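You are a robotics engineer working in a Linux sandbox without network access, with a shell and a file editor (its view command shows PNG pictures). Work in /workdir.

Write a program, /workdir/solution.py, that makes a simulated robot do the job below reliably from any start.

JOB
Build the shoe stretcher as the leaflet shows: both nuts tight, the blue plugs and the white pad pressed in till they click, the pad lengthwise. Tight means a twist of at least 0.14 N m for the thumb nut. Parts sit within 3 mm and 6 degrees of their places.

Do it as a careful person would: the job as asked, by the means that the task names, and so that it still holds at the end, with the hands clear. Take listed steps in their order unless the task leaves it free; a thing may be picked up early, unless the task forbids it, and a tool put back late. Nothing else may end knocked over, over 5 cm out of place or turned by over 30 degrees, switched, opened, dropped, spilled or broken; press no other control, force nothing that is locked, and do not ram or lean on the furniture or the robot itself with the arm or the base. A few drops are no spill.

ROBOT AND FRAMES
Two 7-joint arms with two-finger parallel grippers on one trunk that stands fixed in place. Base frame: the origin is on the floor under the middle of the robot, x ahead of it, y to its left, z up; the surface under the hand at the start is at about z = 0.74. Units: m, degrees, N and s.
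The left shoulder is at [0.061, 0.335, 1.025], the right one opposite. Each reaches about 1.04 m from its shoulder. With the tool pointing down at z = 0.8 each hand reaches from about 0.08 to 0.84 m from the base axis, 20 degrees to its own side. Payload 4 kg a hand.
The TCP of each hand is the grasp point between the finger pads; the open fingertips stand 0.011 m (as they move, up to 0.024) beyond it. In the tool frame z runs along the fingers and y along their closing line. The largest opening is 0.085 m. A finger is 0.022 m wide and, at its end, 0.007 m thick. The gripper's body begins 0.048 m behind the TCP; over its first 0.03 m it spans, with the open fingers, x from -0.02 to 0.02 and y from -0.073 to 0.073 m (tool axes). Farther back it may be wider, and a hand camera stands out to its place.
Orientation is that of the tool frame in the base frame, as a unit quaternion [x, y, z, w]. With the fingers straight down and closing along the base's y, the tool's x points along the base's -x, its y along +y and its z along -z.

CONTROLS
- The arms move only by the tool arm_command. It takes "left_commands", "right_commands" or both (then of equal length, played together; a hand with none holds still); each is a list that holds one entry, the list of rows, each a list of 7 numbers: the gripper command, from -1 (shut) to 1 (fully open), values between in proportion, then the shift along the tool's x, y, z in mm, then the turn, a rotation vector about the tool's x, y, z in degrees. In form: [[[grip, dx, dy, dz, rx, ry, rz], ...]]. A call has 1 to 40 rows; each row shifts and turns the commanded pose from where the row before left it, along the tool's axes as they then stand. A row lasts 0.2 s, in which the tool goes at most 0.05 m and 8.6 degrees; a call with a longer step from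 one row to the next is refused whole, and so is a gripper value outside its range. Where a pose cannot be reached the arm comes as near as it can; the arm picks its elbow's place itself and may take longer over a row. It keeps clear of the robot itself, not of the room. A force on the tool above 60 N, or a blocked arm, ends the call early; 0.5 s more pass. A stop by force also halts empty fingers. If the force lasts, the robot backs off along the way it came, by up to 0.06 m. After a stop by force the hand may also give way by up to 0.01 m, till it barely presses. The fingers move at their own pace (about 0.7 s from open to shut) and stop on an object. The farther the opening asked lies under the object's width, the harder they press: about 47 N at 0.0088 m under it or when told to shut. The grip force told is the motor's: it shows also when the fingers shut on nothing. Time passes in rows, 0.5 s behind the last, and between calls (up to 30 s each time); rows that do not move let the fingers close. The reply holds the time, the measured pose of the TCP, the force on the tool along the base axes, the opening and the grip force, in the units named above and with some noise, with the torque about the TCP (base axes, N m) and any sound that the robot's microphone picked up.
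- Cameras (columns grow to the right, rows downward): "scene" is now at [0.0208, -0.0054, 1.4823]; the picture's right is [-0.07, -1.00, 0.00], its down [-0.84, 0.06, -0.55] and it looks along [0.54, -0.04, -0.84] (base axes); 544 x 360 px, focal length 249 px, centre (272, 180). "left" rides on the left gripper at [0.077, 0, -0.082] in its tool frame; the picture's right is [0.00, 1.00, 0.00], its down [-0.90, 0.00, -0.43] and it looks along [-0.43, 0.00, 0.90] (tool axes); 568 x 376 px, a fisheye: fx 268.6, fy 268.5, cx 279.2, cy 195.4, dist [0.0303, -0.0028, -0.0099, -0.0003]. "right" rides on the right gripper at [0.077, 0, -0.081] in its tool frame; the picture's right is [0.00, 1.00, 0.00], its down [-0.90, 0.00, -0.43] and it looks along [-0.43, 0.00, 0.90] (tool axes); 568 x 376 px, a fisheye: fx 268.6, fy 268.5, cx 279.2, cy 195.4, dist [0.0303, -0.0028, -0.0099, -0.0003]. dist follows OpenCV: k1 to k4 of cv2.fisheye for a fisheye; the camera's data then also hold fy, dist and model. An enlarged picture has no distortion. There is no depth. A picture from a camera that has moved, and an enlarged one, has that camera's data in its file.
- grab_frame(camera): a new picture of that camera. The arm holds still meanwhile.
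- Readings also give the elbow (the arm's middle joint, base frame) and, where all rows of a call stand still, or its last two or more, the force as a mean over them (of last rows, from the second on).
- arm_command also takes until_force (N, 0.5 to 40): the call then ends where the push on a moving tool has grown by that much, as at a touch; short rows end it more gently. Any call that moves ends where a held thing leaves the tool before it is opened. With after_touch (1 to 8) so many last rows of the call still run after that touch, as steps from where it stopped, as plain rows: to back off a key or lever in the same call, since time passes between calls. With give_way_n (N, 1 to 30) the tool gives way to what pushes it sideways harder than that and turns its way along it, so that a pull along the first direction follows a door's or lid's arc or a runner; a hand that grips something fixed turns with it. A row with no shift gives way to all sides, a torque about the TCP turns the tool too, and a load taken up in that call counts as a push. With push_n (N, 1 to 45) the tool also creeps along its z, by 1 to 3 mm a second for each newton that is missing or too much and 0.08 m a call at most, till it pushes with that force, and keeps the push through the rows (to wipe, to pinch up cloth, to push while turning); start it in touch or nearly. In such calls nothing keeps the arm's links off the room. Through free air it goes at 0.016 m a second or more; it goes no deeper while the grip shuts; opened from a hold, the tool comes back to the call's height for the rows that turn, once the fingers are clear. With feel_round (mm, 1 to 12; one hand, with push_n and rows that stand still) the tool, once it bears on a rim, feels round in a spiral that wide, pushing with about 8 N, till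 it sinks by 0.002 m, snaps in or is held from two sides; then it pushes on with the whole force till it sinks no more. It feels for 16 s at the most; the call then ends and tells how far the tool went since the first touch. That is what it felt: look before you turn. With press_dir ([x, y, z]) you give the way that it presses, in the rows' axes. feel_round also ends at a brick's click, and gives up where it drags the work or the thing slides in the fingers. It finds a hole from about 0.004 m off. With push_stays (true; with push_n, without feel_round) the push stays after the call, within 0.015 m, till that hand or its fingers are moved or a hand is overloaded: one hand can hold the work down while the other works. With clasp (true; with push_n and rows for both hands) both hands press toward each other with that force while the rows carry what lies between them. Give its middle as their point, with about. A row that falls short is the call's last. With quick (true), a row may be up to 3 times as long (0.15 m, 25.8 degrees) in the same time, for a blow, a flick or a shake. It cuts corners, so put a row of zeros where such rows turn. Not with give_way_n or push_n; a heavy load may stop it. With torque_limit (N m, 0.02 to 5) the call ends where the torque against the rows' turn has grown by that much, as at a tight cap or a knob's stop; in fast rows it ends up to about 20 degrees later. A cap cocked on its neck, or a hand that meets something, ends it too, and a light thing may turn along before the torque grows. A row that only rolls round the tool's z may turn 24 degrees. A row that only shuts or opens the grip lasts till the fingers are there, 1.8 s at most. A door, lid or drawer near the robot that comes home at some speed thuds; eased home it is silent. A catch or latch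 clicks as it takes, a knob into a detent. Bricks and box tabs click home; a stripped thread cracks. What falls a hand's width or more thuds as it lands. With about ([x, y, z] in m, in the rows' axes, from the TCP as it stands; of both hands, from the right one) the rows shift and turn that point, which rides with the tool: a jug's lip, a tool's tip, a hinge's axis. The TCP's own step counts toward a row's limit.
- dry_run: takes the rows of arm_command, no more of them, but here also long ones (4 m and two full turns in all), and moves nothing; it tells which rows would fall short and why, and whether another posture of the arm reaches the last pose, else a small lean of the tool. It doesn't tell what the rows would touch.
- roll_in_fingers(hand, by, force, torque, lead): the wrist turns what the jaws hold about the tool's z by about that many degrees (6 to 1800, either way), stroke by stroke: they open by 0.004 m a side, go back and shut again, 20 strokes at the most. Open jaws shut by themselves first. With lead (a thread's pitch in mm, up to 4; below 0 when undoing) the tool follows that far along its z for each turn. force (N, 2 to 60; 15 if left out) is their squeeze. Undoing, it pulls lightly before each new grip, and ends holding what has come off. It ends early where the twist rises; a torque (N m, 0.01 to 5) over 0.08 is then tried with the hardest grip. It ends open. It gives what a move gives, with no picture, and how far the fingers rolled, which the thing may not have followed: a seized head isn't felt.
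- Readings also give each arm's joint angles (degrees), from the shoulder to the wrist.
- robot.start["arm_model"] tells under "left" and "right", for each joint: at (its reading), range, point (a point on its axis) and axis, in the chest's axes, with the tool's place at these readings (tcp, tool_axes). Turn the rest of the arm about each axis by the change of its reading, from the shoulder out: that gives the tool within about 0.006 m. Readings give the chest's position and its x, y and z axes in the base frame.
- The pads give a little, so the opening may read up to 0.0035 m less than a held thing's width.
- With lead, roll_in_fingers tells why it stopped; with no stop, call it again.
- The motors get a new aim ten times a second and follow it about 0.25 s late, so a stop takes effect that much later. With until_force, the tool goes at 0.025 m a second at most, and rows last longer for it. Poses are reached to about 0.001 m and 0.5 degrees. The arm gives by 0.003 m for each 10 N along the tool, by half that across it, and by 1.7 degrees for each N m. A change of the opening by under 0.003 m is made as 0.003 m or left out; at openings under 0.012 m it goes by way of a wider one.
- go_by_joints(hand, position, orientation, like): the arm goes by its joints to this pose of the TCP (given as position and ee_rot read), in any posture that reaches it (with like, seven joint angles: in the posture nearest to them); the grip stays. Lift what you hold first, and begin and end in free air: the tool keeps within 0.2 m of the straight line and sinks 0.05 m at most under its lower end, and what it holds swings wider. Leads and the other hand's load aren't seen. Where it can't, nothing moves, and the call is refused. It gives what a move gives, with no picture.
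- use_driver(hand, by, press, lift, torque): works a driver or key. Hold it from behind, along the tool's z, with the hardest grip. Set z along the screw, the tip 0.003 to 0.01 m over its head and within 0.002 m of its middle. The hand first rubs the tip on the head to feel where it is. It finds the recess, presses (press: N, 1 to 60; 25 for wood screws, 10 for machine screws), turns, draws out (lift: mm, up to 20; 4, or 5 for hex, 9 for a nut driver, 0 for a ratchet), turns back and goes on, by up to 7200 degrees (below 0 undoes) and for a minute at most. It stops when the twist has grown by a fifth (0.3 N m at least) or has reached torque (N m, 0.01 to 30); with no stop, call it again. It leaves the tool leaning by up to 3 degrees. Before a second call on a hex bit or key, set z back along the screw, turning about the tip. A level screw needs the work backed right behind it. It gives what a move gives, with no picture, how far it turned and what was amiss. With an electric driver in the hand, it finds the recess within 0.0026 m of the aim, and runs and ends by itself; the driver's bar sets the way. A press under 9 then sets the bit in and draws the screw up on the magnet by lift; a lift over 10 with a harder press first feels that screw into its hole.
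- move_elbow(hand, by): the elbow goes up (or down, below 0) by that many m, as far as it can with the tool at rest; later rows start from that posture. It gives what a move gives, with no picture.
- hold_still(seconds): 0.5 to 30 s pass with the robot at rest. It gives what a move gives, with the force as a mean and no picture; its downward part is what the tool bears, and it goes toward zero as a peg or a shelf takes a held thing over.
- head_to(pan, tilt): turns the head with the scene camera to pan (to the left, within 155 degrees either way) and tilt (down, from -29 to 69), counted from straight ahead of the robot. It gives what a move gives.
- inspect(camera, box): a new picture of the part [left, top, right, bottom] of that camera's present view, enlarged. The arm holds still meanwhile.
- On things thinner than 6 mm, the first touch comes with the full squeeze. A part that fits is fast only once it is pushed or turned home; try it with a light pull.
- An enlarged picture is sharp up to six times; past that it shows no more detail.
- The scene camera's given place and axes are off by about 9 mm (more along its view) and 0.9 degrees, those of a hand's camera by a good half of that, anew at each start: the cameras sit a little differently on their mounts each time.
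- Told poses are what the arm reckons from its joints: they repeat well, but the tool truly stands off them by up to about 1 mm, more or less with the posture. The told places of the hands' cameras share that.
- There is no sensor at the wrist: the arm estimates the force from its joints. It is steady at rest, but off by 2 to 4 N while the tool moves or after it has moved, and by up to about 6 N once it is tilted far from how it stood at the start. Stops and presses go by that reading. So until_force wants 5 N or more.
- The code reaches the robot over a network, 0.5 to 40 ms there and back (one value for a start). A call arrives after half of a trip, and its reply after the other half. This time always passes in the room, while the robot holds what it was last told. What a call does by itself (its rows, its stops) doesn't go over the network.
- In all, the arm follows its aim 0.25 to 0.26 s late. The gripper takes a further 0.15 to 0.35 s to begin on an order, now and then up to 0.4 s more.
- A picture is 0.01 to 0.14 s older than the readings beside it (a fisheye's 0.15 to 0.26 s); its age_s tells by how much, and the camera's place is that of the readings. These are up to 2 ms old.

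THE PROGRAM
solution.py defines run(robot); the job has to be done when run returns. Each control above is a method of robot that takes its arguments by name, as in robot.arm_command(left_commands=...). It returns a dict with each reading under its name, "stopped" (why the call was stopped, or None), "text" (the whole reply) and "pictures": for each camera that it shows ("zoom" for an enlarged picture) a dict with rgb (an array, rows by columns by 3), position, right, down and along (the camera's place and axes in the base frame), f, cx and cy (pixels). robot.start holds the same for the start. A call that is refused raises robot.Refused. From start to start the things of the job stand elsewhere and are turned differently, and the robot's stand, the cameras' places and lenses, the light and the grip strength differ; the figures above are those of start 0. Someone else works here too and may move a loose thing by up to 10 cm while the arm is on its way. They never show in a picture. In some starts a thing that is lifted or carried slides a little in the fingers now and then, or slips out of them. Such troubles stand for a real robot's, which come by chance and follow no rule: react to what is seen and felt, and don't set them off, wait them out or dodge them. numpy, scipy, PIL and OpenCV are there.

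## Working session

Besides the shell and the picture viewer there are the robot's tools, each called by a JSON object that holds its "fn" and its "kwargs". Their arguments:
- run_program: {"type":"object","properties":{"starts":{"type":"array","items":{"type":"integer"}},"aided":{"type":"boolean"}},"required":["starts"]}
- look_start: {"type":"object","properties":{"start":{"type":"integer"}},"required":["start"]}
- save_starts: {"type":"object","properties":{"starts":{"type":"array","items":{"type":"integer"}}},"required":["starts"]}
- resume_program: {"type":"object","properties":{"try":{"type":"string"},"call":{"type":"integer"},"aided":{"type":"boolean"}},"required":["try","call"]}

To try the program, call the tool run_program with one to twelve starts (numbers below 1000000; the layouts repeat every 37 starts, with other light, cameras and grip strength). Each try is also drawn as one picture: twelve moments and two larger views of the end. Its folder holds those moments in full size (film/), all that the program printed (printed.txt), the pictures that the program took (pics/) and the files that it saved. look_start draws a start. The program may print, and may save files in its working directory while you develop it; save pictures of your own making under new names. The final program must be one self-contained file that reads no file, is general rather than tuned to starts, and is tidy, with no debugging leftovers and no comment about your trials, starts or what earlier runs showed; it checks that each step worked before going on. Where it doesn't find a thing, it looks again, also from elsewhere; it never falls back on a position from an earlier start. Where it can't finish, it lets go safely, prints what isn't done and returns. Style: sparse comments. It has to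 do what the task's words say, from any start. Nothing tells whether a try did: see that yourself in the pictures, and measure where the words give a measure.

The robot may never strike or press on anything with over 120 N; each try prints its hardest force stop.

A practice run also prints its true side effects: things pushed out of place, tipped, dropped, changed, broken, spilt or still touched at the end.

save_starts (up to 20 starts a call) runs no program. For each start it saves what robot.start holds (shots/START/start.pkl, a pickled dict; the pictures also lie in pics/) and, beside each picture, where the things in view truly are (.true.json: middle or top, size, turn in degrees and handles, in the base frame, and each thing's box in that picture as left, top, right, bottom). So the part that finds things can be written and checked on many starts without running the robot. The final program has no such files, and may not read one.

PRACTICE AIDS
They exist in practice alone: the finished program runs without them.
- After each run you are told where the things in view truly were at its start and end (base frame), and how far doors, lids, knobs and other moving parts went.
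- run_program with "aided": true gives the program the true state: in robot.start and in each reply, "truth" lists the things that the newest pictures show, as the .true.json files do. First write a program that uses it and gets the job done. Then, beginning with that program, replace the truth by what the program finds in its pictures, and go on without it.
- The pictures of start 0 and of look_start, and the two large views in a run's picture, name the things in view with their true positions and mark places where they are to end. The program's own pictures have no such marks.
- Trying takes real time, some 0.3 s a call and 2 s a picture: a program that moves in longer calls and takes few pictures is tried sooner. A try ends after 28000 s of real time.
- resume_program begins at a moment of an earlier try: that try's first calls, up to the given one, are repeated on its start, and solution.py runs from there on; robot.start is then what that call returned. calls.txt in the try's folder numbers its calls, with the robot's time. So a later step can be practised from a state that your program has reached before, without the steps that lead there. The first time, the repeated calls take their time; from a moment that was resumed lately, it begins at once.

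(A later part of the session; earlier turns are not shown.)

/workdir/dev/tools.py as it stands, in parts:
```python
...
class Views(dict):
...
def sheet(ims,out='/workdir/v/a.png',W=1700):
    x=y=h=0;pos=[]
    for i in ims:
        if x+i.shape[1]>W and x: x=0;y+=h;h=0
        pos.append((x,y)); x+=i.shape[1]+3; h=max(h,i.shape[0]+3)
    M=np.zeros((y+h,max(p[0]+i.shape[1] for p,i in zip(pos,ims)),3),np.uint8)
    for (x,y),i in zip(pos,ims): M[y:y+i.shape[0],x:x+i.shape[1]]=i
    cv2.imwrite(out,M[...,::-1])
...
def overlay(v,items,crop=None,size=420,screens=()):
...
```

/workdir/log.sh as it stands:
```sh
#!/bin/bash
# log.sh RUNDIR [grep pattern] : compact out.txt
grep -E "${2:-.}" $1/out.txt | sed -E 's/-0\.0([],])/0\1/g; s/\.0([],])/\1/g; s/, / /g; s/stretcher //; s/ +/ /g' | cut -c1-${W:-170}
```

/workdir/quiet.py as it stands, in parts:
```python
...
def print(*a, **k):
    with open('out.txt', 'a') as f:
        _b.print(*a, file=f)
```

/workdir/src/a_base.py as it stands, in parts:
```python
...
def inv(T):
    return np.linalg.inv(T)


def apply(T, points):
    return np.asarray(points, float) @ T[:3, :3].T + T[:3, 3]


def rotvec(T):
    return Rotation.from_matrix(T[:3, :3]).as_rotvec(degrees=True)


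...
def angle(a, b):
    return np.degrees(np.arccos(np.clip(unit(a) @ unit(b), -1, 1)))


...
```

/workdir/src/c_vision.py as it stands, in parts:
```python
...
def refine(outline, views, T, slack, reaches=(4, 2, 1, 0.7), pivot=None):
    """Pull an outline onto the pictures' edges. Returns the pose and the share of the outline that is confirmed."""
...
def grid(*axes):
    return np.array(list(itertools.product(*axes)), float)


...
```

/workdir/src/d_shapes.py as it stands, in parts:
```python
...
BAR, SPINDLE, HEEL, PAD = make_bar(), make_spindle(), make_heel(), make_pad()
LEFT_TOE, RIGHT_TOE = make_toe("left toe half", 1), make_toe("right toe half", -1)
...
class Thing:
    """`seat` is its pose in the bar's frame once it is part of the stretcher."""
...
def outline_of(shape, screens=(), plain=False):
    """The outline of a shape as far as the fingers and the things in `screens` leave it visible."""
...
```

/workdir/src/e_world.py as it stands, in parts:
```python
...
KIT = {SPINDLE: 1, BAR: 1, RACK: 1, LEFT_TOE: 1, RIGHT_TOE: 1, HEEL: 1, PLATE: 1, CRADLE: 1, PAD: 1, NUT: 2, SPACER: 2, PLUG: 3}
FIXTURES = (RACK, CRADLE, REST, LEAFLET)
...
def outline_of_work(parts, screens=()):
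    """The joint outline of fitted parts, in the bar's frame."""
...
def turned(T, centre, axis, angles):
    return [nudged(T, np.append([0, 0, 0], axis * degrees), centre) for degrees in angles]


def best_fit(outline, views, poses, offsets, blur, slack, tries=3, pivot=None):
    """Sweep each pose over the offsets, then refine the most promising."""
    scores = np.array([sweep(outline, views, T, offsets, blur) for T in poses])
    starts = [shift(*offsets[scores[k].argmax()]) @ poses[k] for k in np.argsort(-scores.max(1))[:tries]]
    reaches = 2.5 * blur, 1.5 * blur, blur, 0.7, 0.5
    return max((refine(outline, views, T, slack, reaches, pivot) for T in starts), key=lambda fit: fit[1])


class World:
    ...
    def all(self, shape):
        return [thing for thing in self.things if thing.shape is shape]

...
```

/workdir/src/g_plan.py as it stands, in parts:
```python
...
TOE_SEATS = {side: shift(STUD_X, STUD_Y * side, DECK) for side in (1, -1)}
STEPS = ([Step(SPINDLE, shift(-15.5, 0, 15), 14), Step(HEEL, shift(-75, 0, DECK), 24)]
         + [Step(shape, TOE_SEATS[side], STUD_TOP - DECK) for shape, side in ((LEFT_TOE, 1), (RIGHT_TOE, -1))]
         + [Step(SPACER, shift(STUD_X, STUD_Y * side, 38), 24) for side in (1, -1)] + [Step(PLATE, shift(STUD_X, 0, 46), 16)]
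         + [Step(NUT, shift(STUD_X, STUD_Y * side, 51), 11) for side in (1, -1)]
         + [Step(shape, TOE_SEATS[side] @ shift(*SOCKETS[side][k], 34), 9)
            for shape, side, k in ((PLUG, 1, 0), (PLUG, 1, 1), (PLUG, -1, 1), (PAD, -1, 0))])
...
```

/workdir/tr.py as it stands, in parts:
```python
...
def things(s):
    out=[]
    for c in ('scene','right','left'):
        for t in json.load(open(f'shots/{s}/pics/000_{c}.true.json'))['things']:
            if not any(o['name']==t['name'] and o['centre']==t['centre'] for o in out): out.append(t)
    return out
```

```bash
cd /workdir && cat src/c_vision.py src/d_shapes.py
```

```text
# ---------------------------------------------------------------- pictures

CAMERA_AXES = frame([0, 0, 0], unit([-0.9028, 0, -0.43]), unit([-0.43, 0, 0.9028]))

# Weights on log RGB; each tone falls from the inside of an edge to its outside.
TONES = {"dark": (-0.33, -0.34, -0.33), "warm": (1.0, 0.0, -1.0), "blue": (-1.0, -0.4, 1.4), "red": (1.0, -1.0, 0.0),
         "pale": (1.6, 0.0, -1.2), "light": (0.33, 0.34, 0.33)}


class View:
    def __init__(self, picture, camera, tool, width):
        self.rgb = np.asarray(picture["rgb"])
        self.f, self.centre = picture["f"], np.array([picture["cx"], picture["cy"]]) - 0.5
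        self.camera, self.tool, self.width = camera, tool, width
        self.log = np.log(self.rgb.astype(np.float32) + 12)
        self.cache = {}

    @property
    def eye(self):
        return self.camera[:3, 3]

    def project(self, points):
        c = (points - self.eye) @ self.camera[:3, :3]
        return c[..., :2] / np.maximum(c[..., 2:], 1.0) * self.f + self.centre

    def on_plane(self, pixels, z):
        ray = (np.asarray(pixels, float) - self.centre) / self.f @ self.camera[:3, :2].T + self.camera[:3, 2]
        return self.eye + ray * (z - self.eye[2]) / np.minimum(ray[..., 2:], -1e-3)

    def scale(self, point):
        return self.f / max((point - self.eye) @ self.camera[:3, 2], 20.0)

    def holds(self, pixels, margin=3):
        return ((pixels > margin) & (pixels < np.array(self.rgb.shape[1::-1]) - 1 - margin)).all(-1)

    def tone(self, name, blur):
        key = name, round(blur * 2) / 2
        if key not in self.cache:
            image = self.log if name == "edge" else self.log @ np.float32(TONES[name])
            self.cache[key] = cv2.GaussianBlur(image, (0, 0), max(key[1], 0.8))
        return self.cache[key]

    def fall(self, name, pixels, normals, blur):
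        """How far the tone drops across each pixel along its normal; for "edge", how much the colour changes."""
        step = normals * max(1.3 * blur, 1.5)
        flat = [(pixels + s).reshape(-1, pixels.shape[-2], 2).astype(np.float32) for s in (-step, step)]
        inner, outer = (cv2.remap(self.tone(name, blur), f, None, cv2.INTER_LINEAR, borderMode=cv2.BORDER_REPLICATE)
                        for f in flat)
        fall = np.linalg.norm(inner - outer, axis=-1) * 0.7 - 0.02 if name == "edge" else inner - outer
        return fall.reshape(pixels.shape[:-1])


def in_picture(view, T, edges):
    """Pixels and outward normals of edge samples (rows of point, tangent, outward) under pose T."""
    points = apply(T, edges[:, 0])
    pixels = view.project(points)
    normals = unit(view.project(points + 0.1 * edges[:, 1] @ T[:3, :3].T) - pixels)[:, ::-1] * [1, -1]
    outward = view.project(points + 0.1 * edges[:, 2] @ T[:3, :3].T) - pixels
    return points, pixels, normals * np.sign((normals * outward).sum(1))[:, None]


def sweep(outline, views, T, offsets, blur_mm):
    """Score the outline at pose T moved by each offset."""
    total, count = np.zeros(len(offsets)), 0
    for view in views:
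        for tone, edges in outline(view, T):
            if len(edges):
                points, _, normals = in_picture(view, T, edges)
                pixels = view.project(points + offsets[:, None])
                fall = view.fall(tone, pixels, normals, blur_mm * view.scale(points.mean(0)))
                total += (np.tanh(fall / 0.35) * view.holds(pixels)).sum(1)
                count += len(edges)
    return total / max(count, 1)


def nudged(T, step, pivot):
    return shift(*(pivot + step[:3])) @ turn(step[3:]) @ shift(*-pivot) @ T


def edge_errors(outline, views, T, pivot, reach):
    """For each visible edge sample: its distance to the edge in the picture, its contrast and its Jacobian."""
    rows = [np.zeros((0, 9))]
    for view in views:
        for tone, edges in outline(view, T):
            points, pixels, normals = in_picture(view, T, edges)
            keep = view.holds(pixels)
            if not keep.any():
                continue
            points, pixels, normals = points[keep], pixels[keep], normals[keep]
            scale = view.scale(points.mean(0))
            span = max(reach * scale, 2.5)
            steps = np.linspace(-span, span, 61)
            fall = view.fall(tone, pixels[:, None] + normals[:, None] * steps[:, None], normals[:, None], max(1.0, span / 20))
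            best = (fall * (1 - 0.4 * (steps / span) ** 2)).argmax(1)
            contrast = fall[np.arange(len(best)), best] * (best % 60 > 0)
            moves = np.concatenate([np.broadcast_to(np.eye(3), (len(points), 3, 3)),
                                    np.radians(np.cross(np.eye(3), (points - pivot)[:, None]))], 1)
            slope = ((view.project(points[:, None] + 0.01 * moves) - pixels[:, None]) * normals[:, None]).sum(2) * 100
            rows.append(np.column_stack([steps[best] / scale, contrast, np.full(len(best), scale), slope / scale]))
    rows = np.concatenate(rows)
    return rows[:, 0], rows[:, 1], rows[:, 2], rows[:, 3:]


def refine(outline, views, T, slack, reaches=(4, 2, 1, 0.7), pivot=None):
    """Pull an outline onto the pictures' edges. Returns the pose and the share of the outline that is confirmed."""
    start, total = T, np.zeros(6)
    pivot = T[:3, 3] if pivot is None else pivot
    stiffness = np.diag(1 / np.square(slack, dtype=float))
    share = 0.0
    for reach in reaches:
        error, contrast, scale, slope = edge_errors(outline, views, T, pivot + total[:3], reach)
        if len(error) < 10:
            return T, 0.0
        trust = np.clip(contrast / 0.2, 0, 1) ** 2 * min(1.0, 40 / len(error)) / 0.15 ** 2
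        step = np.zeros(6)
        for width in np.geomspace(reach, reach / 5, 6):
            weight = trust / (1 + ((error - slope @ step) / np.maximum(width, 0.6 / scale)) ** 2) ** 2
            step = np.linalg.solve(slope.T * weight @ slope + stiffness, slope.T @ (weight * error) - stiffness @ total)
        total += step
        T = nudged(start, total, pivot)
        share = np.mean((np.abs(error - slope @ step) < np.maximum(0.5, 1.3 / scale)) & (contrast > 0.06))
    return T, share


def grid(*axes):
    return np.array(list(itertools.product(*axes)), float)


def line_edge(a, b, outward, count):
    a, b = np.array(a, float), np.array(b, float)
    return np.array([[a + (b - a) * t, unit(b - a), outward] for t in np.linspace(0, 1, count)])


# ---------------------------------------------------------------- the gripper

OPEN = 85.2
FINGER_BOXES = 12

# Edges of a fingertip: x across, y outward from the pad's face, z from the tip.
FINGER_EDGES = np.concatenate([line_edge(*edge, 12) for edge in (
    ((-6, 0.19, 0.34), (6, 0.19, 0.34), (0, -1, 1)),
    ((-10.93, 0.19, -6), (-10.93, 0.19, -35), (-1, -1, 0)),
    ((10.09, 1.5, -1.65), (10.09, 6, -1.65), (1, 0, 1)),
    ((11.13, 6.79, -5), (11.13, 6.79, -10), (1, 1, 0)),
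    ((11.13, 6.79, -14), (11.13, 6.79, -35), (-1, -1, 0)),
    ((-11.18, 0.5, -37.1), (-11.18, 2.8, -37.1), (-1, 0, -1)),
    ((10.92, 2, -37.1), (10.92, 6, -37.1), (0, 0, 1)),
    ((7.16, 13.76, -25), (7.16, 13.76, -34), (1, 1, 0)))])


def fingertip(width):
    """How far the fingertips stand beyond the TCP at this opening."""
    return np.sqrt(57.49 ** 2 - (width / 2 - 5.7) ** 2) - 33.0


def finger_outline(view, T):
    edges = FINGER_EDGES.copy()
    edges[:, 0] += [0, view.width / 2, fingertip(view.width)]
    return [("dark", np.concatenate([edges, edges * [1, -1, 1]]))]


def gripper_boxes(width):
    """The hand as boxes in the tool frame, each a low and a high corner: the two pads, the rest of the fingers, the body."""
    y, z = width / 2, fingertip(width)
    fingers = [((-11, y, z - 37), (11, y + 7, z)),
               ((-7.5, y + 7, z - 19), (7.5, y + 11, z - 12)),
               ((-7.5, y + 7, z - 42), (7.5, y + 14, z - 19)),
               ((-17, y + 1, z - 58), (17, y + 20, z - 42)),
               ((-12, y + 14, z - 66), (12, y + 36, z - 46)),
               ((-20, min(y, 22), -95), (20, max(y + 32, 60), z - 58))]
    boxes = [box for low, high in fingers
             for box in ((low, high), ((low[0], -high[1], low[2]), (high[0], -low[1], high[2])))]
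    return np.array(boxes + [((-20, -40, -100), (20, 40, -48)), ((-38, -42, -150), (38, 42, -78)), ((30, -20, -125), (102, 20, -72)),
                             ((-47, -47, -330), (47, 47, -140)), ((0, -48, -180), (80, 48, -135))], float)


# ---------------------------------------------------------------- shapes

def ray_span(planes, eye, points):
    """Where the rays from eye (0) to points (1) enter and leave a convex body."""
    rate = (points - eye) @ planes[:, :3].T
    with np.errstate(divide="ignore", invalid="ignore"):
        t = -(planes[:, :3] @ eye + planes[:, 3]) / rate
    return np.where(rate < 0, t, 0).max(1), np.where(rate >= 0, t, np.inf).min(1)


def behind_boxes(boxes, eye, points):
    t = (boxes[:, :, None] - eye) / (points - eye + 1e-9)
    enter, leave = t.min(1).max(2), t.max(1).min(2)
    return ((enter < leave) & (enter < 1) & (leave > 0)).any(0)


class Solid:
    """A convex body. With a tone, its silhouette is looked for in pictures."""

    def __init__(self, points, tone=None):
        hull = ConvexHull(points)
        self.tone, self.corners, self.faces = tone, hull.points[hull.vertices], hull.points[hull.simplices]
        self.planes = np.unique(hull.equations.round(4), axis=0)
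        folds = [(i, j, np.delete(hull.simplices[i], k)) for i, row in enumerate(hull.neighbors) for k, j in enumerate(row)
                 if i < j and not np.allclose(hull.equations[i], hull.equations[j], atol=1e-4)]
        self.sides = np.array([hull.equations[[i, j]] for i, j, _ in folds])
        self.ends = np.array([hull.points[ends] for _, _, ends in folds])

    def rim(self, eye, spacing):
        facing = self.sides @ np.append(eye, 1) > 0
        on_rim = facing[:, 0] != facing[:, 1]
        ends, outward = self.ends[on_rim], unit(self.sides[on_rim, :, :3].sum(1))
        run = ends[:, 1] - ends[:, 0]
        across = np.cross(run, unit(ends[:, 0] - eye))
        seen = np.append(0, np.cumsum(np.linalg.norm(across, axis=1) + 1e-6))
        place = np.interp(np.arange(spacing / 2, seen[-1], spacing), seen, np.arange(len(seen)))
        k = place.astype(int)
        outward = unit(across) * np.sign((across * outward).sum(1))[:, None]
        return np.stack([ends[k, 0] + run[k] * (place - k)[:, None], unit(run[k]), outward[k]], 1)

    def surface(self, spacing):
        points = []
        for a, b, c in self.faces:
            n = int(max(np.linalg.norm(b - a), np.linalg.norm(c - a)) / spacing) + 1
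            u, v = np.nonzero(np.add.outer(np.arange(n + 1), np.arange(n + 1)) <= n)
            points.append(a + np.outer(u / n, b - a) + np.outer(v / n, c - a))
        points = np.concatenate([self.corners, *points])
        return points[np.unique((points / spacing).round(), axis=0, return_index=True)[1]]


def circle(radius, count):
    a = np.arange(count) * 2 * np.pi / count
    return radius * np.column_stack([np.cos(a), np.sin(a)])


def block(x, y, z, tone=None):
    return Solid(grid(x, y, z), tone)


def loft(outline, levels, tone=None, T=np.eye(4)):
    """A solid from an outline scaled at each level (height, x scale, y scale)."""
    return Solid(apply(T, [(x * sx, y * sy, z) for z, sx, sy in levels for x, y in outline]), tone)


def lathe(profile, tone=None, T=np.eye(4), sides=20):
    return loft(circle(1, sides), [(z, r, r) for z, r in profile], tone, T)


def round_mark(tone, centre, radius, count=20, facing=1, hollow=False):
    out = np.column_stack([circle(1, count), np.zeros(count)])
    return tone, np.stack([centre + radius * out, np.cross(Z, out), -out if hollow else out], 1), Z * facing


def path_mark(tone, corners, z, spacing):
    """Edges along a counterclockwise path on an upward face."""
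    lines = []
    for a, b in itertools.pairwise(np.array([(x, y, z) for x, y in corners], float)):
        along, count = unit(b - a), int(np.linalg.norm(b - a) / spacing) + 2
        lines.append(line_edge(a + 2 * along, b - 2 * along, np.cross(along, Z), count))
    return tone, np.concatenate(lines), Z


class Shape:
    """`rests` are the faces it can lie on, the usual one first; `spins` are the turns about z that leave it the same."""

    def __init__(self, name, colour, solids, marks=(), rests=(-Z,), spacing=3.0, spins=(0,), anchor=None):
        self.name, self.colour, self.solids, self.marks, self.spacing, self.spins = name, colour, solids, marks, spacing, spins
        self.corners = np.concatenate([solid.corners for solid in solids])
        self.centre = (self.corners.min(0) + self.corners.max(0)) / 2
        self.anchor = self.centre if anchor is None else np.array(anchor)
        self.radius = np.linalg.norm(self.corners - self.centre, axis=1).max()
        self.small = self.radius < 40
        self.cloud = np.concatenate([solid.surface(3 if self.radius < 200 else 12) for solid in solids])
        self.rests = [self.lying_on(unit(down)) for down in rests]

    def lying_on(self, down):
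        T = (turn(X, 180) if down[2] > 0.999 else swing(down, -Z)) @ shift(*-self.anchor)
        return shift(0, 0, -apply(T, self.corners)[:, 2].min()) @ T

    def edges(self, eye, plain=False):
        """What can be seen from eye, in the shape's frame, as (tone, samples); `plain` edges suit any background."""
        found = [(solid.tone, solid.rim(eye, self.spacing), solid) for solid in self.solids if solid.tone or plain]
        found += [(tone, edges, None) for tone, edges, facing in self.marks if unit(eye - edges[0, 0]) @ facing > 0.25]
        groups = {}
        for tone, edges, owner in found:
            for solid in self.solids:
                if solid is not owner and len(self.solids) > 1:
                    enter, leave = ray_span(solid.planes, eye, edges[:, 0] + 0.7 * edges[:, 2])
                    edges = edges[(enter > leave) | ((enter > 0.995) & (owner is None))]
            groups.setdefault("edge" if plain else tone, []).append(edges)
        return [(tone, np.concatenate(edges)) for tone, edges in groups.items()]


ROUND = tuple(range(0, 360, 30))
STUD_X, STUD_Y, STUD_TOP, THREAD, DECK = 65.0, 24.0, 62.0, 11.0, 4.0
SOCKETS = {1: ((66.0, 6.0), (104.0, -2.0)), -1: ((64.0, -3.0), (108.0, 3.0))}


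def make_bar():
    tops = [(x, y * side, z) for x, y, z in ((STUD_X, STUD_Y, STUD_TOP), (105, 24, 17), (-75, 14, 28)) for side in (1, -1)]
    pins = [lathe([(DECK, 3), (z - 1.5, 3), (z, 2)], T=shift(x, y), sides=10) for x, y, z in tops]
    forks = [block((x - 4, x + 4), (-7.5, 7.5), (DECK, 24)) for x in (-129, 93)]
    return Shape("stretcher bar", "any", [block((-135, 51), (-20, 20), (0, DECK)), block((51, 135), (-34, 34), (0, DECK))] + pins + forks,
                 [path_mark("warm", [(51.2, -21), (51.2, -33.8), (134.8, -33.8), (134.8, 33.8), (51.2, 33.8), (51.2, 21)], 3.8, 3),
                  path_mark("warm", [(50, 19.8), (-134.8, 19.8)], 3.8, 5), path_mark("warm", [(-134.8, -19.8), (50, -19.8)], 3.8, 5),
                  path_mark("warm", [(-134.8, 19.8), (-134.8, -19.8)], 3.8, 2), *(round_mark("edge", top, 2, 14) for top in tops)])


def make_spindle():
    T = turn(Y, 90)
    solids = [lathe([(-175.5, 8), (-169.5, 11), (-125.5, 11), (-119.5, 8)], "red", T),
              lathe([(-107.5, 7), (-102.5, 7)], "warm", T), lathe([(-119.5, 4), (140.5, 4)], None, T, 10),
              lathe([(140.5, 6.4), (144, 6.4), (175.5, 2.7)], "warm", T)]
    shape = Shape("stretcher spindle", "red", solids, rests=[(0.026, 0, -1)], spacing=2, anchor=(-147.5, 0, 0))
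    shape.rests.insert(0, shift(147.5, 0, 20))
    return shape


def make_toe(name, side):
    outline = [(0, 0), (0, 30), (40, 36.8), (72, 39), (98, 37), (123, 32), (143, 24), (156, 12), (160, 0)]
    levels = [(0, 0.985, 0.935), (5, 1, 1), (19, 0.99, 1), (28, 0.953, 0.955), (34, 0.89, 0.85)]
    marks = [round_mark("dark", [0, 0, 34], 3.4, 30), round_mark("dark", [0, 0, 0], 3.4, facing=-1)]
    for x, y in SOCKETS[side]:
        marks += [round_mark("dark", [x, y, 34], 6.5), round_mark("dark", [x, y, 34], 2.9, 12)]
    return Shape(name, "wood", [loft([(x, y * side) for x, y in outline], levels, "warm", shift(-14, -16 * side))], marks,
                 rests=[-Z, -Y * side, Z, (-0.069, side, 0), -X], spacing=5)


def make_heel():
    outline = [(x, y * side) for x, y in ((29, 27), (-9.5, 28), (-23.5, 22), (-29, 12)) for side in (1, -1)]
    levels = [(z, s, s) for z, s in ((0, 0.95), (5, 1), (30, 1), (40, 0.93), (46, 0.8))]
    marks = [round_mark("dark", [0, y, z], 3.6, 24, facing) for y in (14, -14) for z, facing in ((46, 1), (0, -1))]
    return Shape("heel block", "wood", [loft(outline, levels, "warm", shift(-2.5))], marks,
                 rests=[-Z, Z, X, (0.026, 1, 0), (0.026, -1, 0), -X])


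def make_ring(name, radius, height, bore):
    marks = [round_mark(tone, [0, 0, z], r, count, facing) for z, facing in ((height, 1), (0, -1))
             for tone, r, count in (("pale", radius, 36), ("dark", bore, 18))]
    return Shape(name, "any", [lathe([(0, radius), (height, radius)], sides=24)], marks, spacing=1.5, spins=ROUND)


def make_pad():
    quarter = ((17, 0), (16.3, 4.2), (14, 7.4), (11.3, 8.9), (7.8, 9.5))
    outline = [(x * sx, y * sy) for x, y in quarter for sx in (1, -1) for sy in (1, -1)]
    levels = [(z, s, s) for z, s in ((0, 1), (8, 1), (12, 0.87), (14.5, 0.6))]
    return Shape("instep pad", "any", [loft(outline, levels, "pale"), lathe(STEM, "pale")], rests=[Z, Y, -Y], spacing=1.5, spins=(0, 180))


STEM = [(-9, 1.4), (-7, 2.5), (0, 2.5)]
BAR, SPINDLE, HEEL, PAD = make_bar(), make_spindle(), make_heel(), make_pad()
LEFT_TOE, RIGHT_TOE = make_toe("left toe half", 1), make_toe("right toe half", -1)
SPACER, NUT = make_ring("spacer ring", 8, 8, 3.5), make_ring("thumb nut", 10.75, 12, 3.3)
PLATE = Shape("link plate", "black", [block((-10.9, 10.9), (-34.9, 34.9), (0, 4.8), "dark")], spacing=2.5, spins=(0, 180))
PLUG = Shape("pressure plug", "blue", [lathe([(0, 8), (8, 8), (11.3, 6.2), (13, 3)], "blue"), lathe(STEM, "blue")],
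             rests=[X], spacing=1.2, spins=ROUND)
RACK = Shape("rack", "wood", [block((-88, 88), (-19.5, 19.5), (0, 22), "warm")], spacing=6, spins=(0, 180))
CRADLE = Shape("cradle", "wood", [block((-16, 16), y, (0, 10), "warm") for y in ((-15, -9), (9, 15))], spacing=2, spins=(0, 180))
REST = Shape("spindle rest", "wood", [block((x - 8, x + 8), (-18, 18), (0, 21)) for x in (-93, 111)] + [block((-93, 111), (-7, 7), (0, 4))])
LEAFLET = Shape("leaflet", "any", [Solid([(x, y, z) for x, z in ((0, 0), (96, 265), (193, 0)) for y in (-210, 210)])],
                [("pale", np.concatenate([line_edge((0, -205, 0), (0, 205, 0), -X, 40)]
                                         + [line_edge((2, y, 5), (33, y, 90), Y * y / 210, 12) for y in (-210, 210)]), unit([-1, 0, 1]))])


class Thing:
    """`seat` is its pose in the bar's frame once it is part of the stretcher."""

    def __init__(self, shape, pose):
        self.shape, self.pose = shape, pose
        self.seat = None

    @property
    def centre(self):
        return apply(self.pose, self.shape.centre)

    @property
    def cloud(self):
        return apply(self.pose, self.shape.cloud)

    @property
    def corners(self):
        return apply(self.pose, self.shape.corners)

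    def hides(self, eye, points):
        if not (np.linalg.norm(np.cross(unit(points - eye), self.centre - eye), axis=1) < self.shape.radius).any():
            return False
        back = inv(self.pose)
        spans = [ray_span(solid.planes, apply(back, eye), apply(back, points)) for solid in self.shape.solids]
        return np.any([(enter < leave) & (enter < 1) for enter, leave in spans], 0)


def outline_of(shape, screens=(), plain=False):
    """The outline of a shape as far as the fingers and the things in `screens` leave it visible."""
    def outline(view, T):
        back, boxes = inv(view.tool), gripper_boxes(view.width)[:FINGER_BOXES + 2]
        groups = []
        for tone, edges in shape.edges(apply(inv(T), view.eye), plain):
            points = apply(T, edges[:, 0] + edges[:, 2])
            hidden = behind_boxes(boxes, apply(back, view.eye), apply(back, points))
            for thing in screens:
                hidden |= thing.hides(view.eye, points)
            groups.append((tone, edges[~hidden]))
        return groups
    return outline
```

```bash
cd /workdir && W=200 ./log.sh runs/030_start0 | grep -v travel | tail -n 62
```

```text
== checkpoint 10 call 284 256s
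confirm pressure plug 7 [-0.3 -1.1 -0.1 0 0 1.5] 1.0
pick right pressure plug [ 564.28 -364.23 748.01] lean 0.0 True 14 [0 -0.1 -0.5 0.1 -0.1 -0.1] None
hold pressure plug 8 kept [0 0 0 0 0 0] 0.0 slid [-8 0 9 0 -4 0] 0.0
pass 9 [0.2 1. 0. ] 1.0 [-0. 0.4 -0.9] [-0. -0.9 -0.4]
both 15.9 4.8 [2. 0.2 2.5] [0.7 0.1 -0.5 -0.3 -0.2 0.2]
hold pressure plug 10 kept [-0.6 0.1 0 0 0 0.4] 1.0 slid [-1.3 0.1 1 0 3.6 0] 0.97
work 11 [0 0 0 0 0 0.2] 0.62
aimed [ 0.5 -0.2 10.7] [ 0. -0. 0.2] [0.9 0.8 2.1] 
press [] [-0.4 -0.2 8.2] [ 0. -0. 0.2] [-0.9 -0.2 8.5] 
press [] [-0.4 -0.2 8.2] [ 0. -0. 0.2] [-1.3 -0.6 10. ] 
press [] [-0.3 -0.1 8.2] [ 0. -0. 0.2] [-2.3 -1.2 13.2] 
press [] [-0.3 -0.1 8.2] [ 0. -0. 0.2] [-2.8 -1.6 14.8] 
press [] [-0.2 -0. 8.2] [ 0. -0. 0.2] [-3.2 -1.8 16.4] 
press [] [-0.1 0.1 8.2] [ 0. -0. 0.2] [-4.2 -2.5 19.6] 
press [] [0. 0.2 8.1] [-0.1 -0.1 0.2] [-4.6 -2.8 21.1] 
press [] [0.6 0.3 7.7] [ 0. -0.2 0.2] [-4.5 -3. 23.5] 
press [] [1.1 0.3 7.4] [ 0.1 -0.3 0.2] [-3.3 -2.3 24.4] 
press [] [2.4 0.8 6.4] [ 0.2 -0.5 0.1] [-2.8 -2. 24.3] 
press [] [3. 0.6 5.9] [ 0.1 -0.5 0.2] [-2.8 -2.7 25.8] 
press [] [3.1 0.5 5.8] [ 0.3 -0.7 0.2] [-2.5 -1.9 26.9] 
work 12 [0.9 -0.8 0 0 0 0.1] 0.62
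== checkpoint 11 call 326 353s
confirm pressure plug 13 [1 -1 -0.1 0 0 -1] 1.0
pick right pressure plug [ 777.78 -453.73 748.01] lean 5.0 True 14 [0.4 -0.6 -0.4 0.1 0.4 0.1] None
hold pressure plug 14 kept [0 0 0 0 0 0] 0.0 slid [-7 0 9 0 -4 0] 0.0
pass 15 [0.6 0.8 0.9] 1.0 [-0. 0.4 -0.9] [ 0. -0.9 -0.4]
both 15.9 4.8 [1.1 1.1 3.6] [0 -0.1 0 0.1 -0.1 0.1]
hold pressure plug 16 kept [-0.6 -0.1 0 0 0 0.2] 0.97 slid [-1.3 -0.1 0.9 0 3.4 -0.1] 1.0
work 17 [0.2 -0.5 0 0 0 -2.2] 0.57
aimed [-0.1 -0.5 11.1] [ 0.4 0. -0. ] [ 0.5 -0.1 2.6] 
press [] [ 0.3 -0. 6.6] [ 0.4 0. -0. ] [ 1. -0.3 5.7] 
press [] [ 0.3 -0. 6.2] [ 0.4 0. -0. ] [ 0.6 -0.4 6.8] 
press [] [ 0.1 -0.1 5.7] [ 0.4 0. -0. ] [ 0.2 -1.1 8.6] 
press [] [0.5 0. 4.8] [ 0.4 0. -0. ] [-0.6 -1.2 10. ] 
press [] [0.5 0.1 4.3] [ 0.4 0. -0. ] [-0.7 -1.7 11.6] 
press [] [0.3 0.1 4. ] [ 0.4 0. -0. ] [-1.4 -1.9 13.3] 
press [] [0.4 0.2 3.6] [ 0.4 0. -0. ] [-1.7 -2.1 15. ] 
press ['heard: snap'] [0. 0.1 0.5] [ 0.5 -0.1 -0. ] [-1.5 -1. 11.4] 
work 18 [0.7 -1.1 0 0 0 0.5] 0.57
== checkpoint 12 call 364 439s
confirm instep pad 19 [-1.1 -0.1 -0.5 0 0 -0.6] 1.0
pick right instep pad [ 760.34 -143.87 751.78] lean 5.0 True 14 [-0.1 -0.3 0.2 0 0.2 0] None
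hold instep pad 20 kept [-0.5 -0.1 0 0 0 0.9] 1.0 slid [-3.2 -0.1 4 0.1 -7.4 1.2] 1.0
pass 21 [ 4.6 -0.4 -0.3] 0.33 [0. 1. 0.] [ 0. -1. -0.]
both 34.0 19.2 [-0.7 2.6 5.1] [0.2 0.2 -0.3 -0.2 -0.1 -0.2]
hold instep pad 22 kept [-2.4 -0.7 0 0 0 12.6] 0.36 slid [-5.9 -0.7 1.9 0 -3.5 -0.4] 1.0
work 23 [-1.8 0.2 0 0 0 1.9] 0.7
aimed [ 0.1 0.2 11.7] [-0.3 -0. 0.1] [1.2 1. 2.8] 
press [] [-0.5 -0.1 7.6] [-0.3 -0. 0.1] [0.4 0.9 6.4] 
press [] [-0.5 -0.1 7.6] [-0.3 -0. 0.1] [-0.2 0.5 8.1] 
press [] [-0.5 -0.1 7.6] [-0.3 -0. 0.1] [-1.1 -0.1 11.8] 
press [] [-0.5 0. 7.6] [-0.3 -0.2 0.1] [-1.6 -0.5 13.6] 
press [] [-0.4 0.1 7.6] [-0.5 -0. 0.1] [-2.4 -2. 15.8] 
press [] [-0.3 0.2 7.6] [-0.5 -0. 0.1] [-3.5 -2.6 19.3] 
press [] [-0.3 0.2 7.6] [-0.4 -0.1 0.1] [-3.4 -1.9 20.7] 
press [] [-0.2 0.4 7.6] [-0.5 -0. 0.1] [-4.8 -3.5 24.6] 
press [] [0.3 0.4 7.5] [-0.4 -0.1 0.2] [-4.8 -2.8 26. ] 
press [] [0.3 0.5 7.4] [-0.4 -0.1 0.2] [-5.3 -3. 27.7] 
press [] [0.5 0.7 7.1] [-0.4 -0.3 0.1] [-5.2 -3.9 30.6] 
press [] [0.6 0.7 7. ] [-0.4 -0.1 0.2] [-6.6 -4.1 33. ] 
work 24 [1 -0.4 0 0 0 0.5] 0.75
```

```bash
cd /workdir && cat dev/show.py dev/tools.py; ls runs/030_start0 runs/030_start0/film; S=520 python3 dev/show.py runs/030_start0 21 22 23 24 11 17
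```

```text
exec(open('/workdir/dev/tools.py').read())
V=Views(sys.argv[1]); size=int(os.environ.get('S',400))
sheet([overlay(V[int(n)],[],size=size) for n in sys.argv[2:]],W=1650)
import glob,pickle,os,sys
for _f in sorted(glob.glob('/workdir/src/*.py')): exec(compile(open(_f).read(),_f,'exec'))
np.set_printoptions(precision=2,suppress=True,linewidth=200)
class Views(dict):
    def __init__(s,d):
        s.files=sorted(glob.glob(d+'/pics/*zoom.png'),key=lambda f:int(os.path.basename(f).split('_')[0])); s.meta={}
        with open(d+'/views.pkl','rb') as f:
            while True:
                try: m=pickle.load(f)
                except EOFError: break
                s.meta[m['n']]=m
        s.files=s.files[-len(s.meta):]
    def __missing__(s,n):
        m=s.meta[n]; v=View(dict(m,rgb=cv2.imread(s.files[n-1])[...,::-1].copy()),m['camera'],m['tool'],m['width']); v.m=m; v.n=n
        return v
def rect(v,T,ax,lim,at,k=6,g=10):
    (a0,a1),(b0,b1)=lim
    A,B=np.meshgrid(np.arange(a0,a1,1/k),np.arange(b1,b0,-1/k))
    P=np.zeros(A.shape+(3,)); i,j='xyz'.index(ax[0]),'xyz'.index(ax[1]); P[...,i]=A;P[...,j]=B;P[...,3-i-j]=at
    u=v.project(apply(T,P)).astype(np.float32); im=cv2.remap(v.rgb,u,None,cv2.INTER_CUBIC); o=im.copy()
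    for a in range(int(np.ceil(a0/g))*g,int(a1),g): cv2.line(o,(int(round((a-a0)*k)),0),(int(round((a-a0)*k)),9999),(0,255,0),1)
    for b in range(int(np.ceil(b0/g))*g,int(b1),g): cv2.line(o,(0,int(round((b1-b)*k))),(9999,int(round((b1-b)*k))),(0,255,0),1)
    im=cv2.addWeighted(im,0.7,o,0.3,0)
    for a in range(int(np.ceil(a0/g))*g,int(a1),g): cv2.putText(im,str(a),(int((a-a0)*k)+1,10),0,0.35,(255,255,0))
    for b in range(int(np.ceil(b0/g))*g,int(b1),g): cv2.putText(im,str(b),(0,int((b1-b)*k)-1),0,0.35,(255,255,0))
    cv2.putText(im,f'{v.n} {ax} {at}',(25,im.shape[0]-5),0,0.45,(255,255,255))
    return im
def sheet(ims,out='/workdir/v/a.png',W=1700):
    x=y=h=0;pos=[]
    for i in ims:
        if x+i.shape[1]>W and x: x=0;y+=h;h=0
        pos.append((x,y)); x+=i.shape[1]+3; h=max(h,i.shape[0]+3)
    M=np.zeros((y+h,max(p[0]+i.shape[1] for p,i in zip(pos,ims)),3),np.uint8)
    for (x,y),i in zip(pos,ims): M[y:y+i.shape[0],x:x+i.shape[1]]=i
    cv2.imwrite(out,M[...,::-1])
def at(x,y,yaw,z=TABLE): return shift(x,y,z)@turn(Z,yaw)
def overlay(v,items,crop=None,size=420,screens=()):
    im=v.rgb
    if crop is None: x0=y0=0; k=size/568
    else:
        u=v.project(apply(items[0][1],items[0][0].corners)); c=(u.min(0)+u.max(0))/2; h=min(np.ptp(u,axis=0).max()/2*crop,284); c=np.clip(c,h,568-h); x0,y0=c-h; k=size/2/h
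    im=cv2.warpAffine(im,np.array([[k,0,-x0*k],[0,k,-y0*k]]),(size,size),flags=cv2.INTER_CUBIC)
    for sh,T in items:
        for tone,e in outline_of(sh,screens)(v,T):
            for u in v.project(apply(T,e[:,0])): cv2.circle(im,tuple(((u-[x0,y0])*k*16).round().astype(int)),10,(0,255,0) if tone!='dark' else (255,0,255),-1,cv2.LINE_AA,4)
    cv2.putText(im,str(getattr(v,'n','')),(3,14),0,0.5,(255,255,0))
    return im
runs/030_start0:
calls.txt
ck_10.pkl
ck_11.pkl
ck_12.pkl
ck_9.pkl
film
film.png
out.txt
pics
printed.txt
solution.py
views.pkl

runs/030_start0/film:
00_813s.png
01_873s.png
02_873s.png
03_921s.png
04_973s.png
05_1026s.png
06_1026s.png
07_1081s.png
08_1143s.png
09_1209s.png
10_1209s.png
11_1261s.png
```

View /workdir/v/a.png

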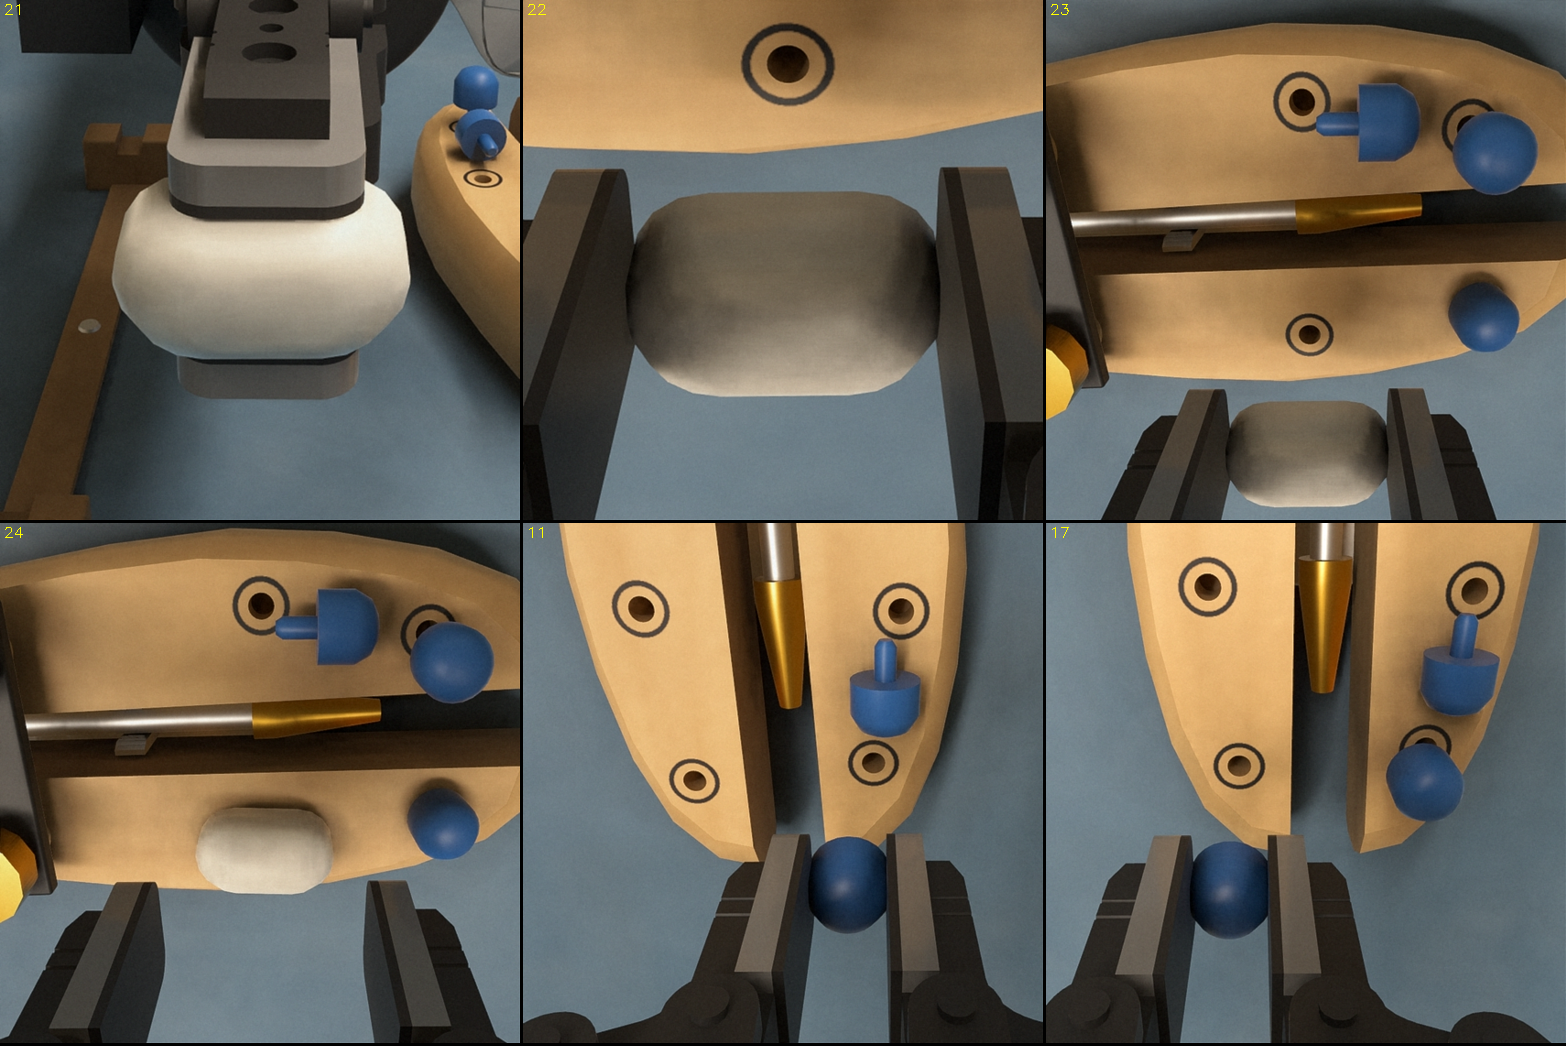

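```bash
cd /workdir
cat > /tmp/t.py <<'E'
exec(open('/workdir/dev/tools.py').read())
def delta(A,B,p=None):
    p=A[:3,3] if p is None else p
    D=B@inv(A); return np.concatenate([apply(D,p)-p,rotvec(D)]).round(2)
V=Views('runs/030_start0'); SH={s.name:s for s in (*KIT,*FIXTURES)}
ims=[]
for k,n in ((9,5),(10,11),(11,17),(12,23)):
    st=pickle.load(open(f'runs/030_start0/ck_{k}.pkl','rb')); w=World()
    for nm,p,s in st['things']:
        t=Thing(SH[nm],p); t.seat=s; w.things.append(t)
    bar=w.all(BAR)[0]; step=STEPS[k]; v=V[n]
    target = apply(bar.pose, step.seat[:3, 3] * [1, 0.3, 1] + step.entry * Z / 2)
    o=outline_of_work(w.work)
    T, share = best_fit(o, [v], turned(bar.pose, target, Z, (-3, -1.5, 0, 1.5, 3)), grid(range(-6, 7), range(-6, 7), [0]),1, (3, 3, 0.1, 0.02, 0.02, 2), 1, target)
    p=(T@step.seat)[:3,3]
    print(k,share,'slant',angle(v.eye-p,Z).round(),'toolx',v.tool[:3,0].round(2),'bar x',T[:3,0])
    items=[]
    for side,sh in ((1,LEFT_TOE),(-1,RIGHT_TOE)):
        A=T@TOE_SEATS[side]
        for sl in ((3,3,.1,.02,.02,2),(3,3,3,.02,.02,2),(3,3,3,1,1,2)):
            B,s=refine(outline_of(sh),[v],A,sl,(3,2,1,.7,.5),p); print('  ',side,delta(A,B,p),round(s,2))
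        items.append((sh,B))
        ring=lambda view,T,sh=sh:[(t,e) for t,e,_ in sh.marks[2:]]
        B,s=refine(ring,[v],A,(3,3,.1,.02,.02,2),(3,2,1,.7,.5),p); print('   rings',side,delta(A,B,p),round(s,2))
    ims.append(overlay(v,[(LEFT_TOE,T@TOE_SEATS[1]),(RIGHT_TOE,T@TOE_SEATS[-1])],size=800))
sheet(ims[:2])
E
python3 /tmp/t.py
```

```text
9 0.6829268292682927 slant 27.0 toolx [-0.19  0.98  0.  ] bar x [ 0.18 -0.98  0.  ]
   1 [ 2.05  1.11  0.01 -0.   -0.    2.09] 0.57
   1 [ 1.9   1.76  1.24 -0.   -0.    2.09] 0.59
   1 [ 1.91  1.27  0.32 -0.15 -0.78  2.14] 0.57
   rings 1 [ 1.91  1.1  -0.01  0.    0.   -1.46] 0.55
   -1 [ 0.04 -0.22  0.01 -0.   -0.   -0.14] 0.92
   -1 [ 0.13 -0.12  0.22 -0.   -0.   -0.19] 0.92
   -1 [-0.3  -0.14 -0.45 -0.59 -0.26  0.25] 0.91
   rings -1 [-0.09  0.06  0.   -0.   -0.    0.14] 1.0
10 0.6090909090909091 slant 26.0 toolx [-0.18  0.98  0.01] bar x [ 0.19 -0.98  0.  ]
   1 [ 3.01  1.01  0.   -0.   -0.    1.57] 0.9
   1 [ 3.    1.08  0.21 -0.   -0.    1.57] 0.9
   1 [ 3.    0.89 -0.27 -0.62 -0.49  1.49] 0.89
   rings 1 [-0.56  1.15 -0.01 -0.    0.   -3.7 ] 0.69
   -1 [-0.02 -0.05  0.01 -0.   -0.   -0.05] 0.96
   -1 [ 0.05  0.02  0.23 -0.   -0.   -0.07] 0.96
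   -1 [ 0.04  0.28  0.78 -0.87 -0.65  0.32] 0.98
   rings -1 [-0.    0.01  0.01 -0.   -0.    0.01] 1.0
11 0.5668202764976958 slant 26.0 toolx [-0.19  0.98  0.  ] bar x [ 0.16 -0.99  0.  ]
   1 [ 3.29 -0.11  0.01 -0.    0.    3.83] 0.78
   1 [ 3.2  -0.13  0.38 -0.    0.    3.92] 0.79
   1 [ 3.48 -3.76 -2.12  1.25 -1.09  3.8 ] 0.42
   rings 1 [ 0.83 -0.96  0.   -0.   -0.    0.21] 0.27
   -1 [-0.04  0.03 -0.   -0.    0.    2.23] 0.93
   -1 [-0.05  0.02 -0.03 -0.    0.    2.23] 0.92
   -1 [ 0.01 -0.16 -0.39 -1.24 -0.03  2.38] 0.91
   rings -1 [-0.    0.04 -0.01 -0.   -0.    2.29] 1.0
12 0.7026022304832714 slant 27.0 toolx [0.99 0.17 0.01] bar x [ 0.2  -0.98  0.  ]
   1 [ 1.81 -0.46  0.   -0.   -0.    1.71] 0.75
   1 [ 2.02 -0.88  1.75  0.   -0.    2.14] 0.79
   1 [ 1.84 -0.71 -0.97 -0.47 -1.18  1.95] 0.73
   rings 1 [ 1.8  -0.39 -0.01 -0.    0.    1.63] 0.77
   -1 [-0.29  0.09 -0.   -0.   -0.    0.13] 0.65
   -1 [-0.41  0.09 -0.23 -0.   -0.    0.15] 0.66
   -1 [-0.26  0.11  0.23 -0.75 -0.55  0.39] 0.65
   rings -1 [-0.34  0.11 -0.01  0.   -0.    2.  ] 0.75
```

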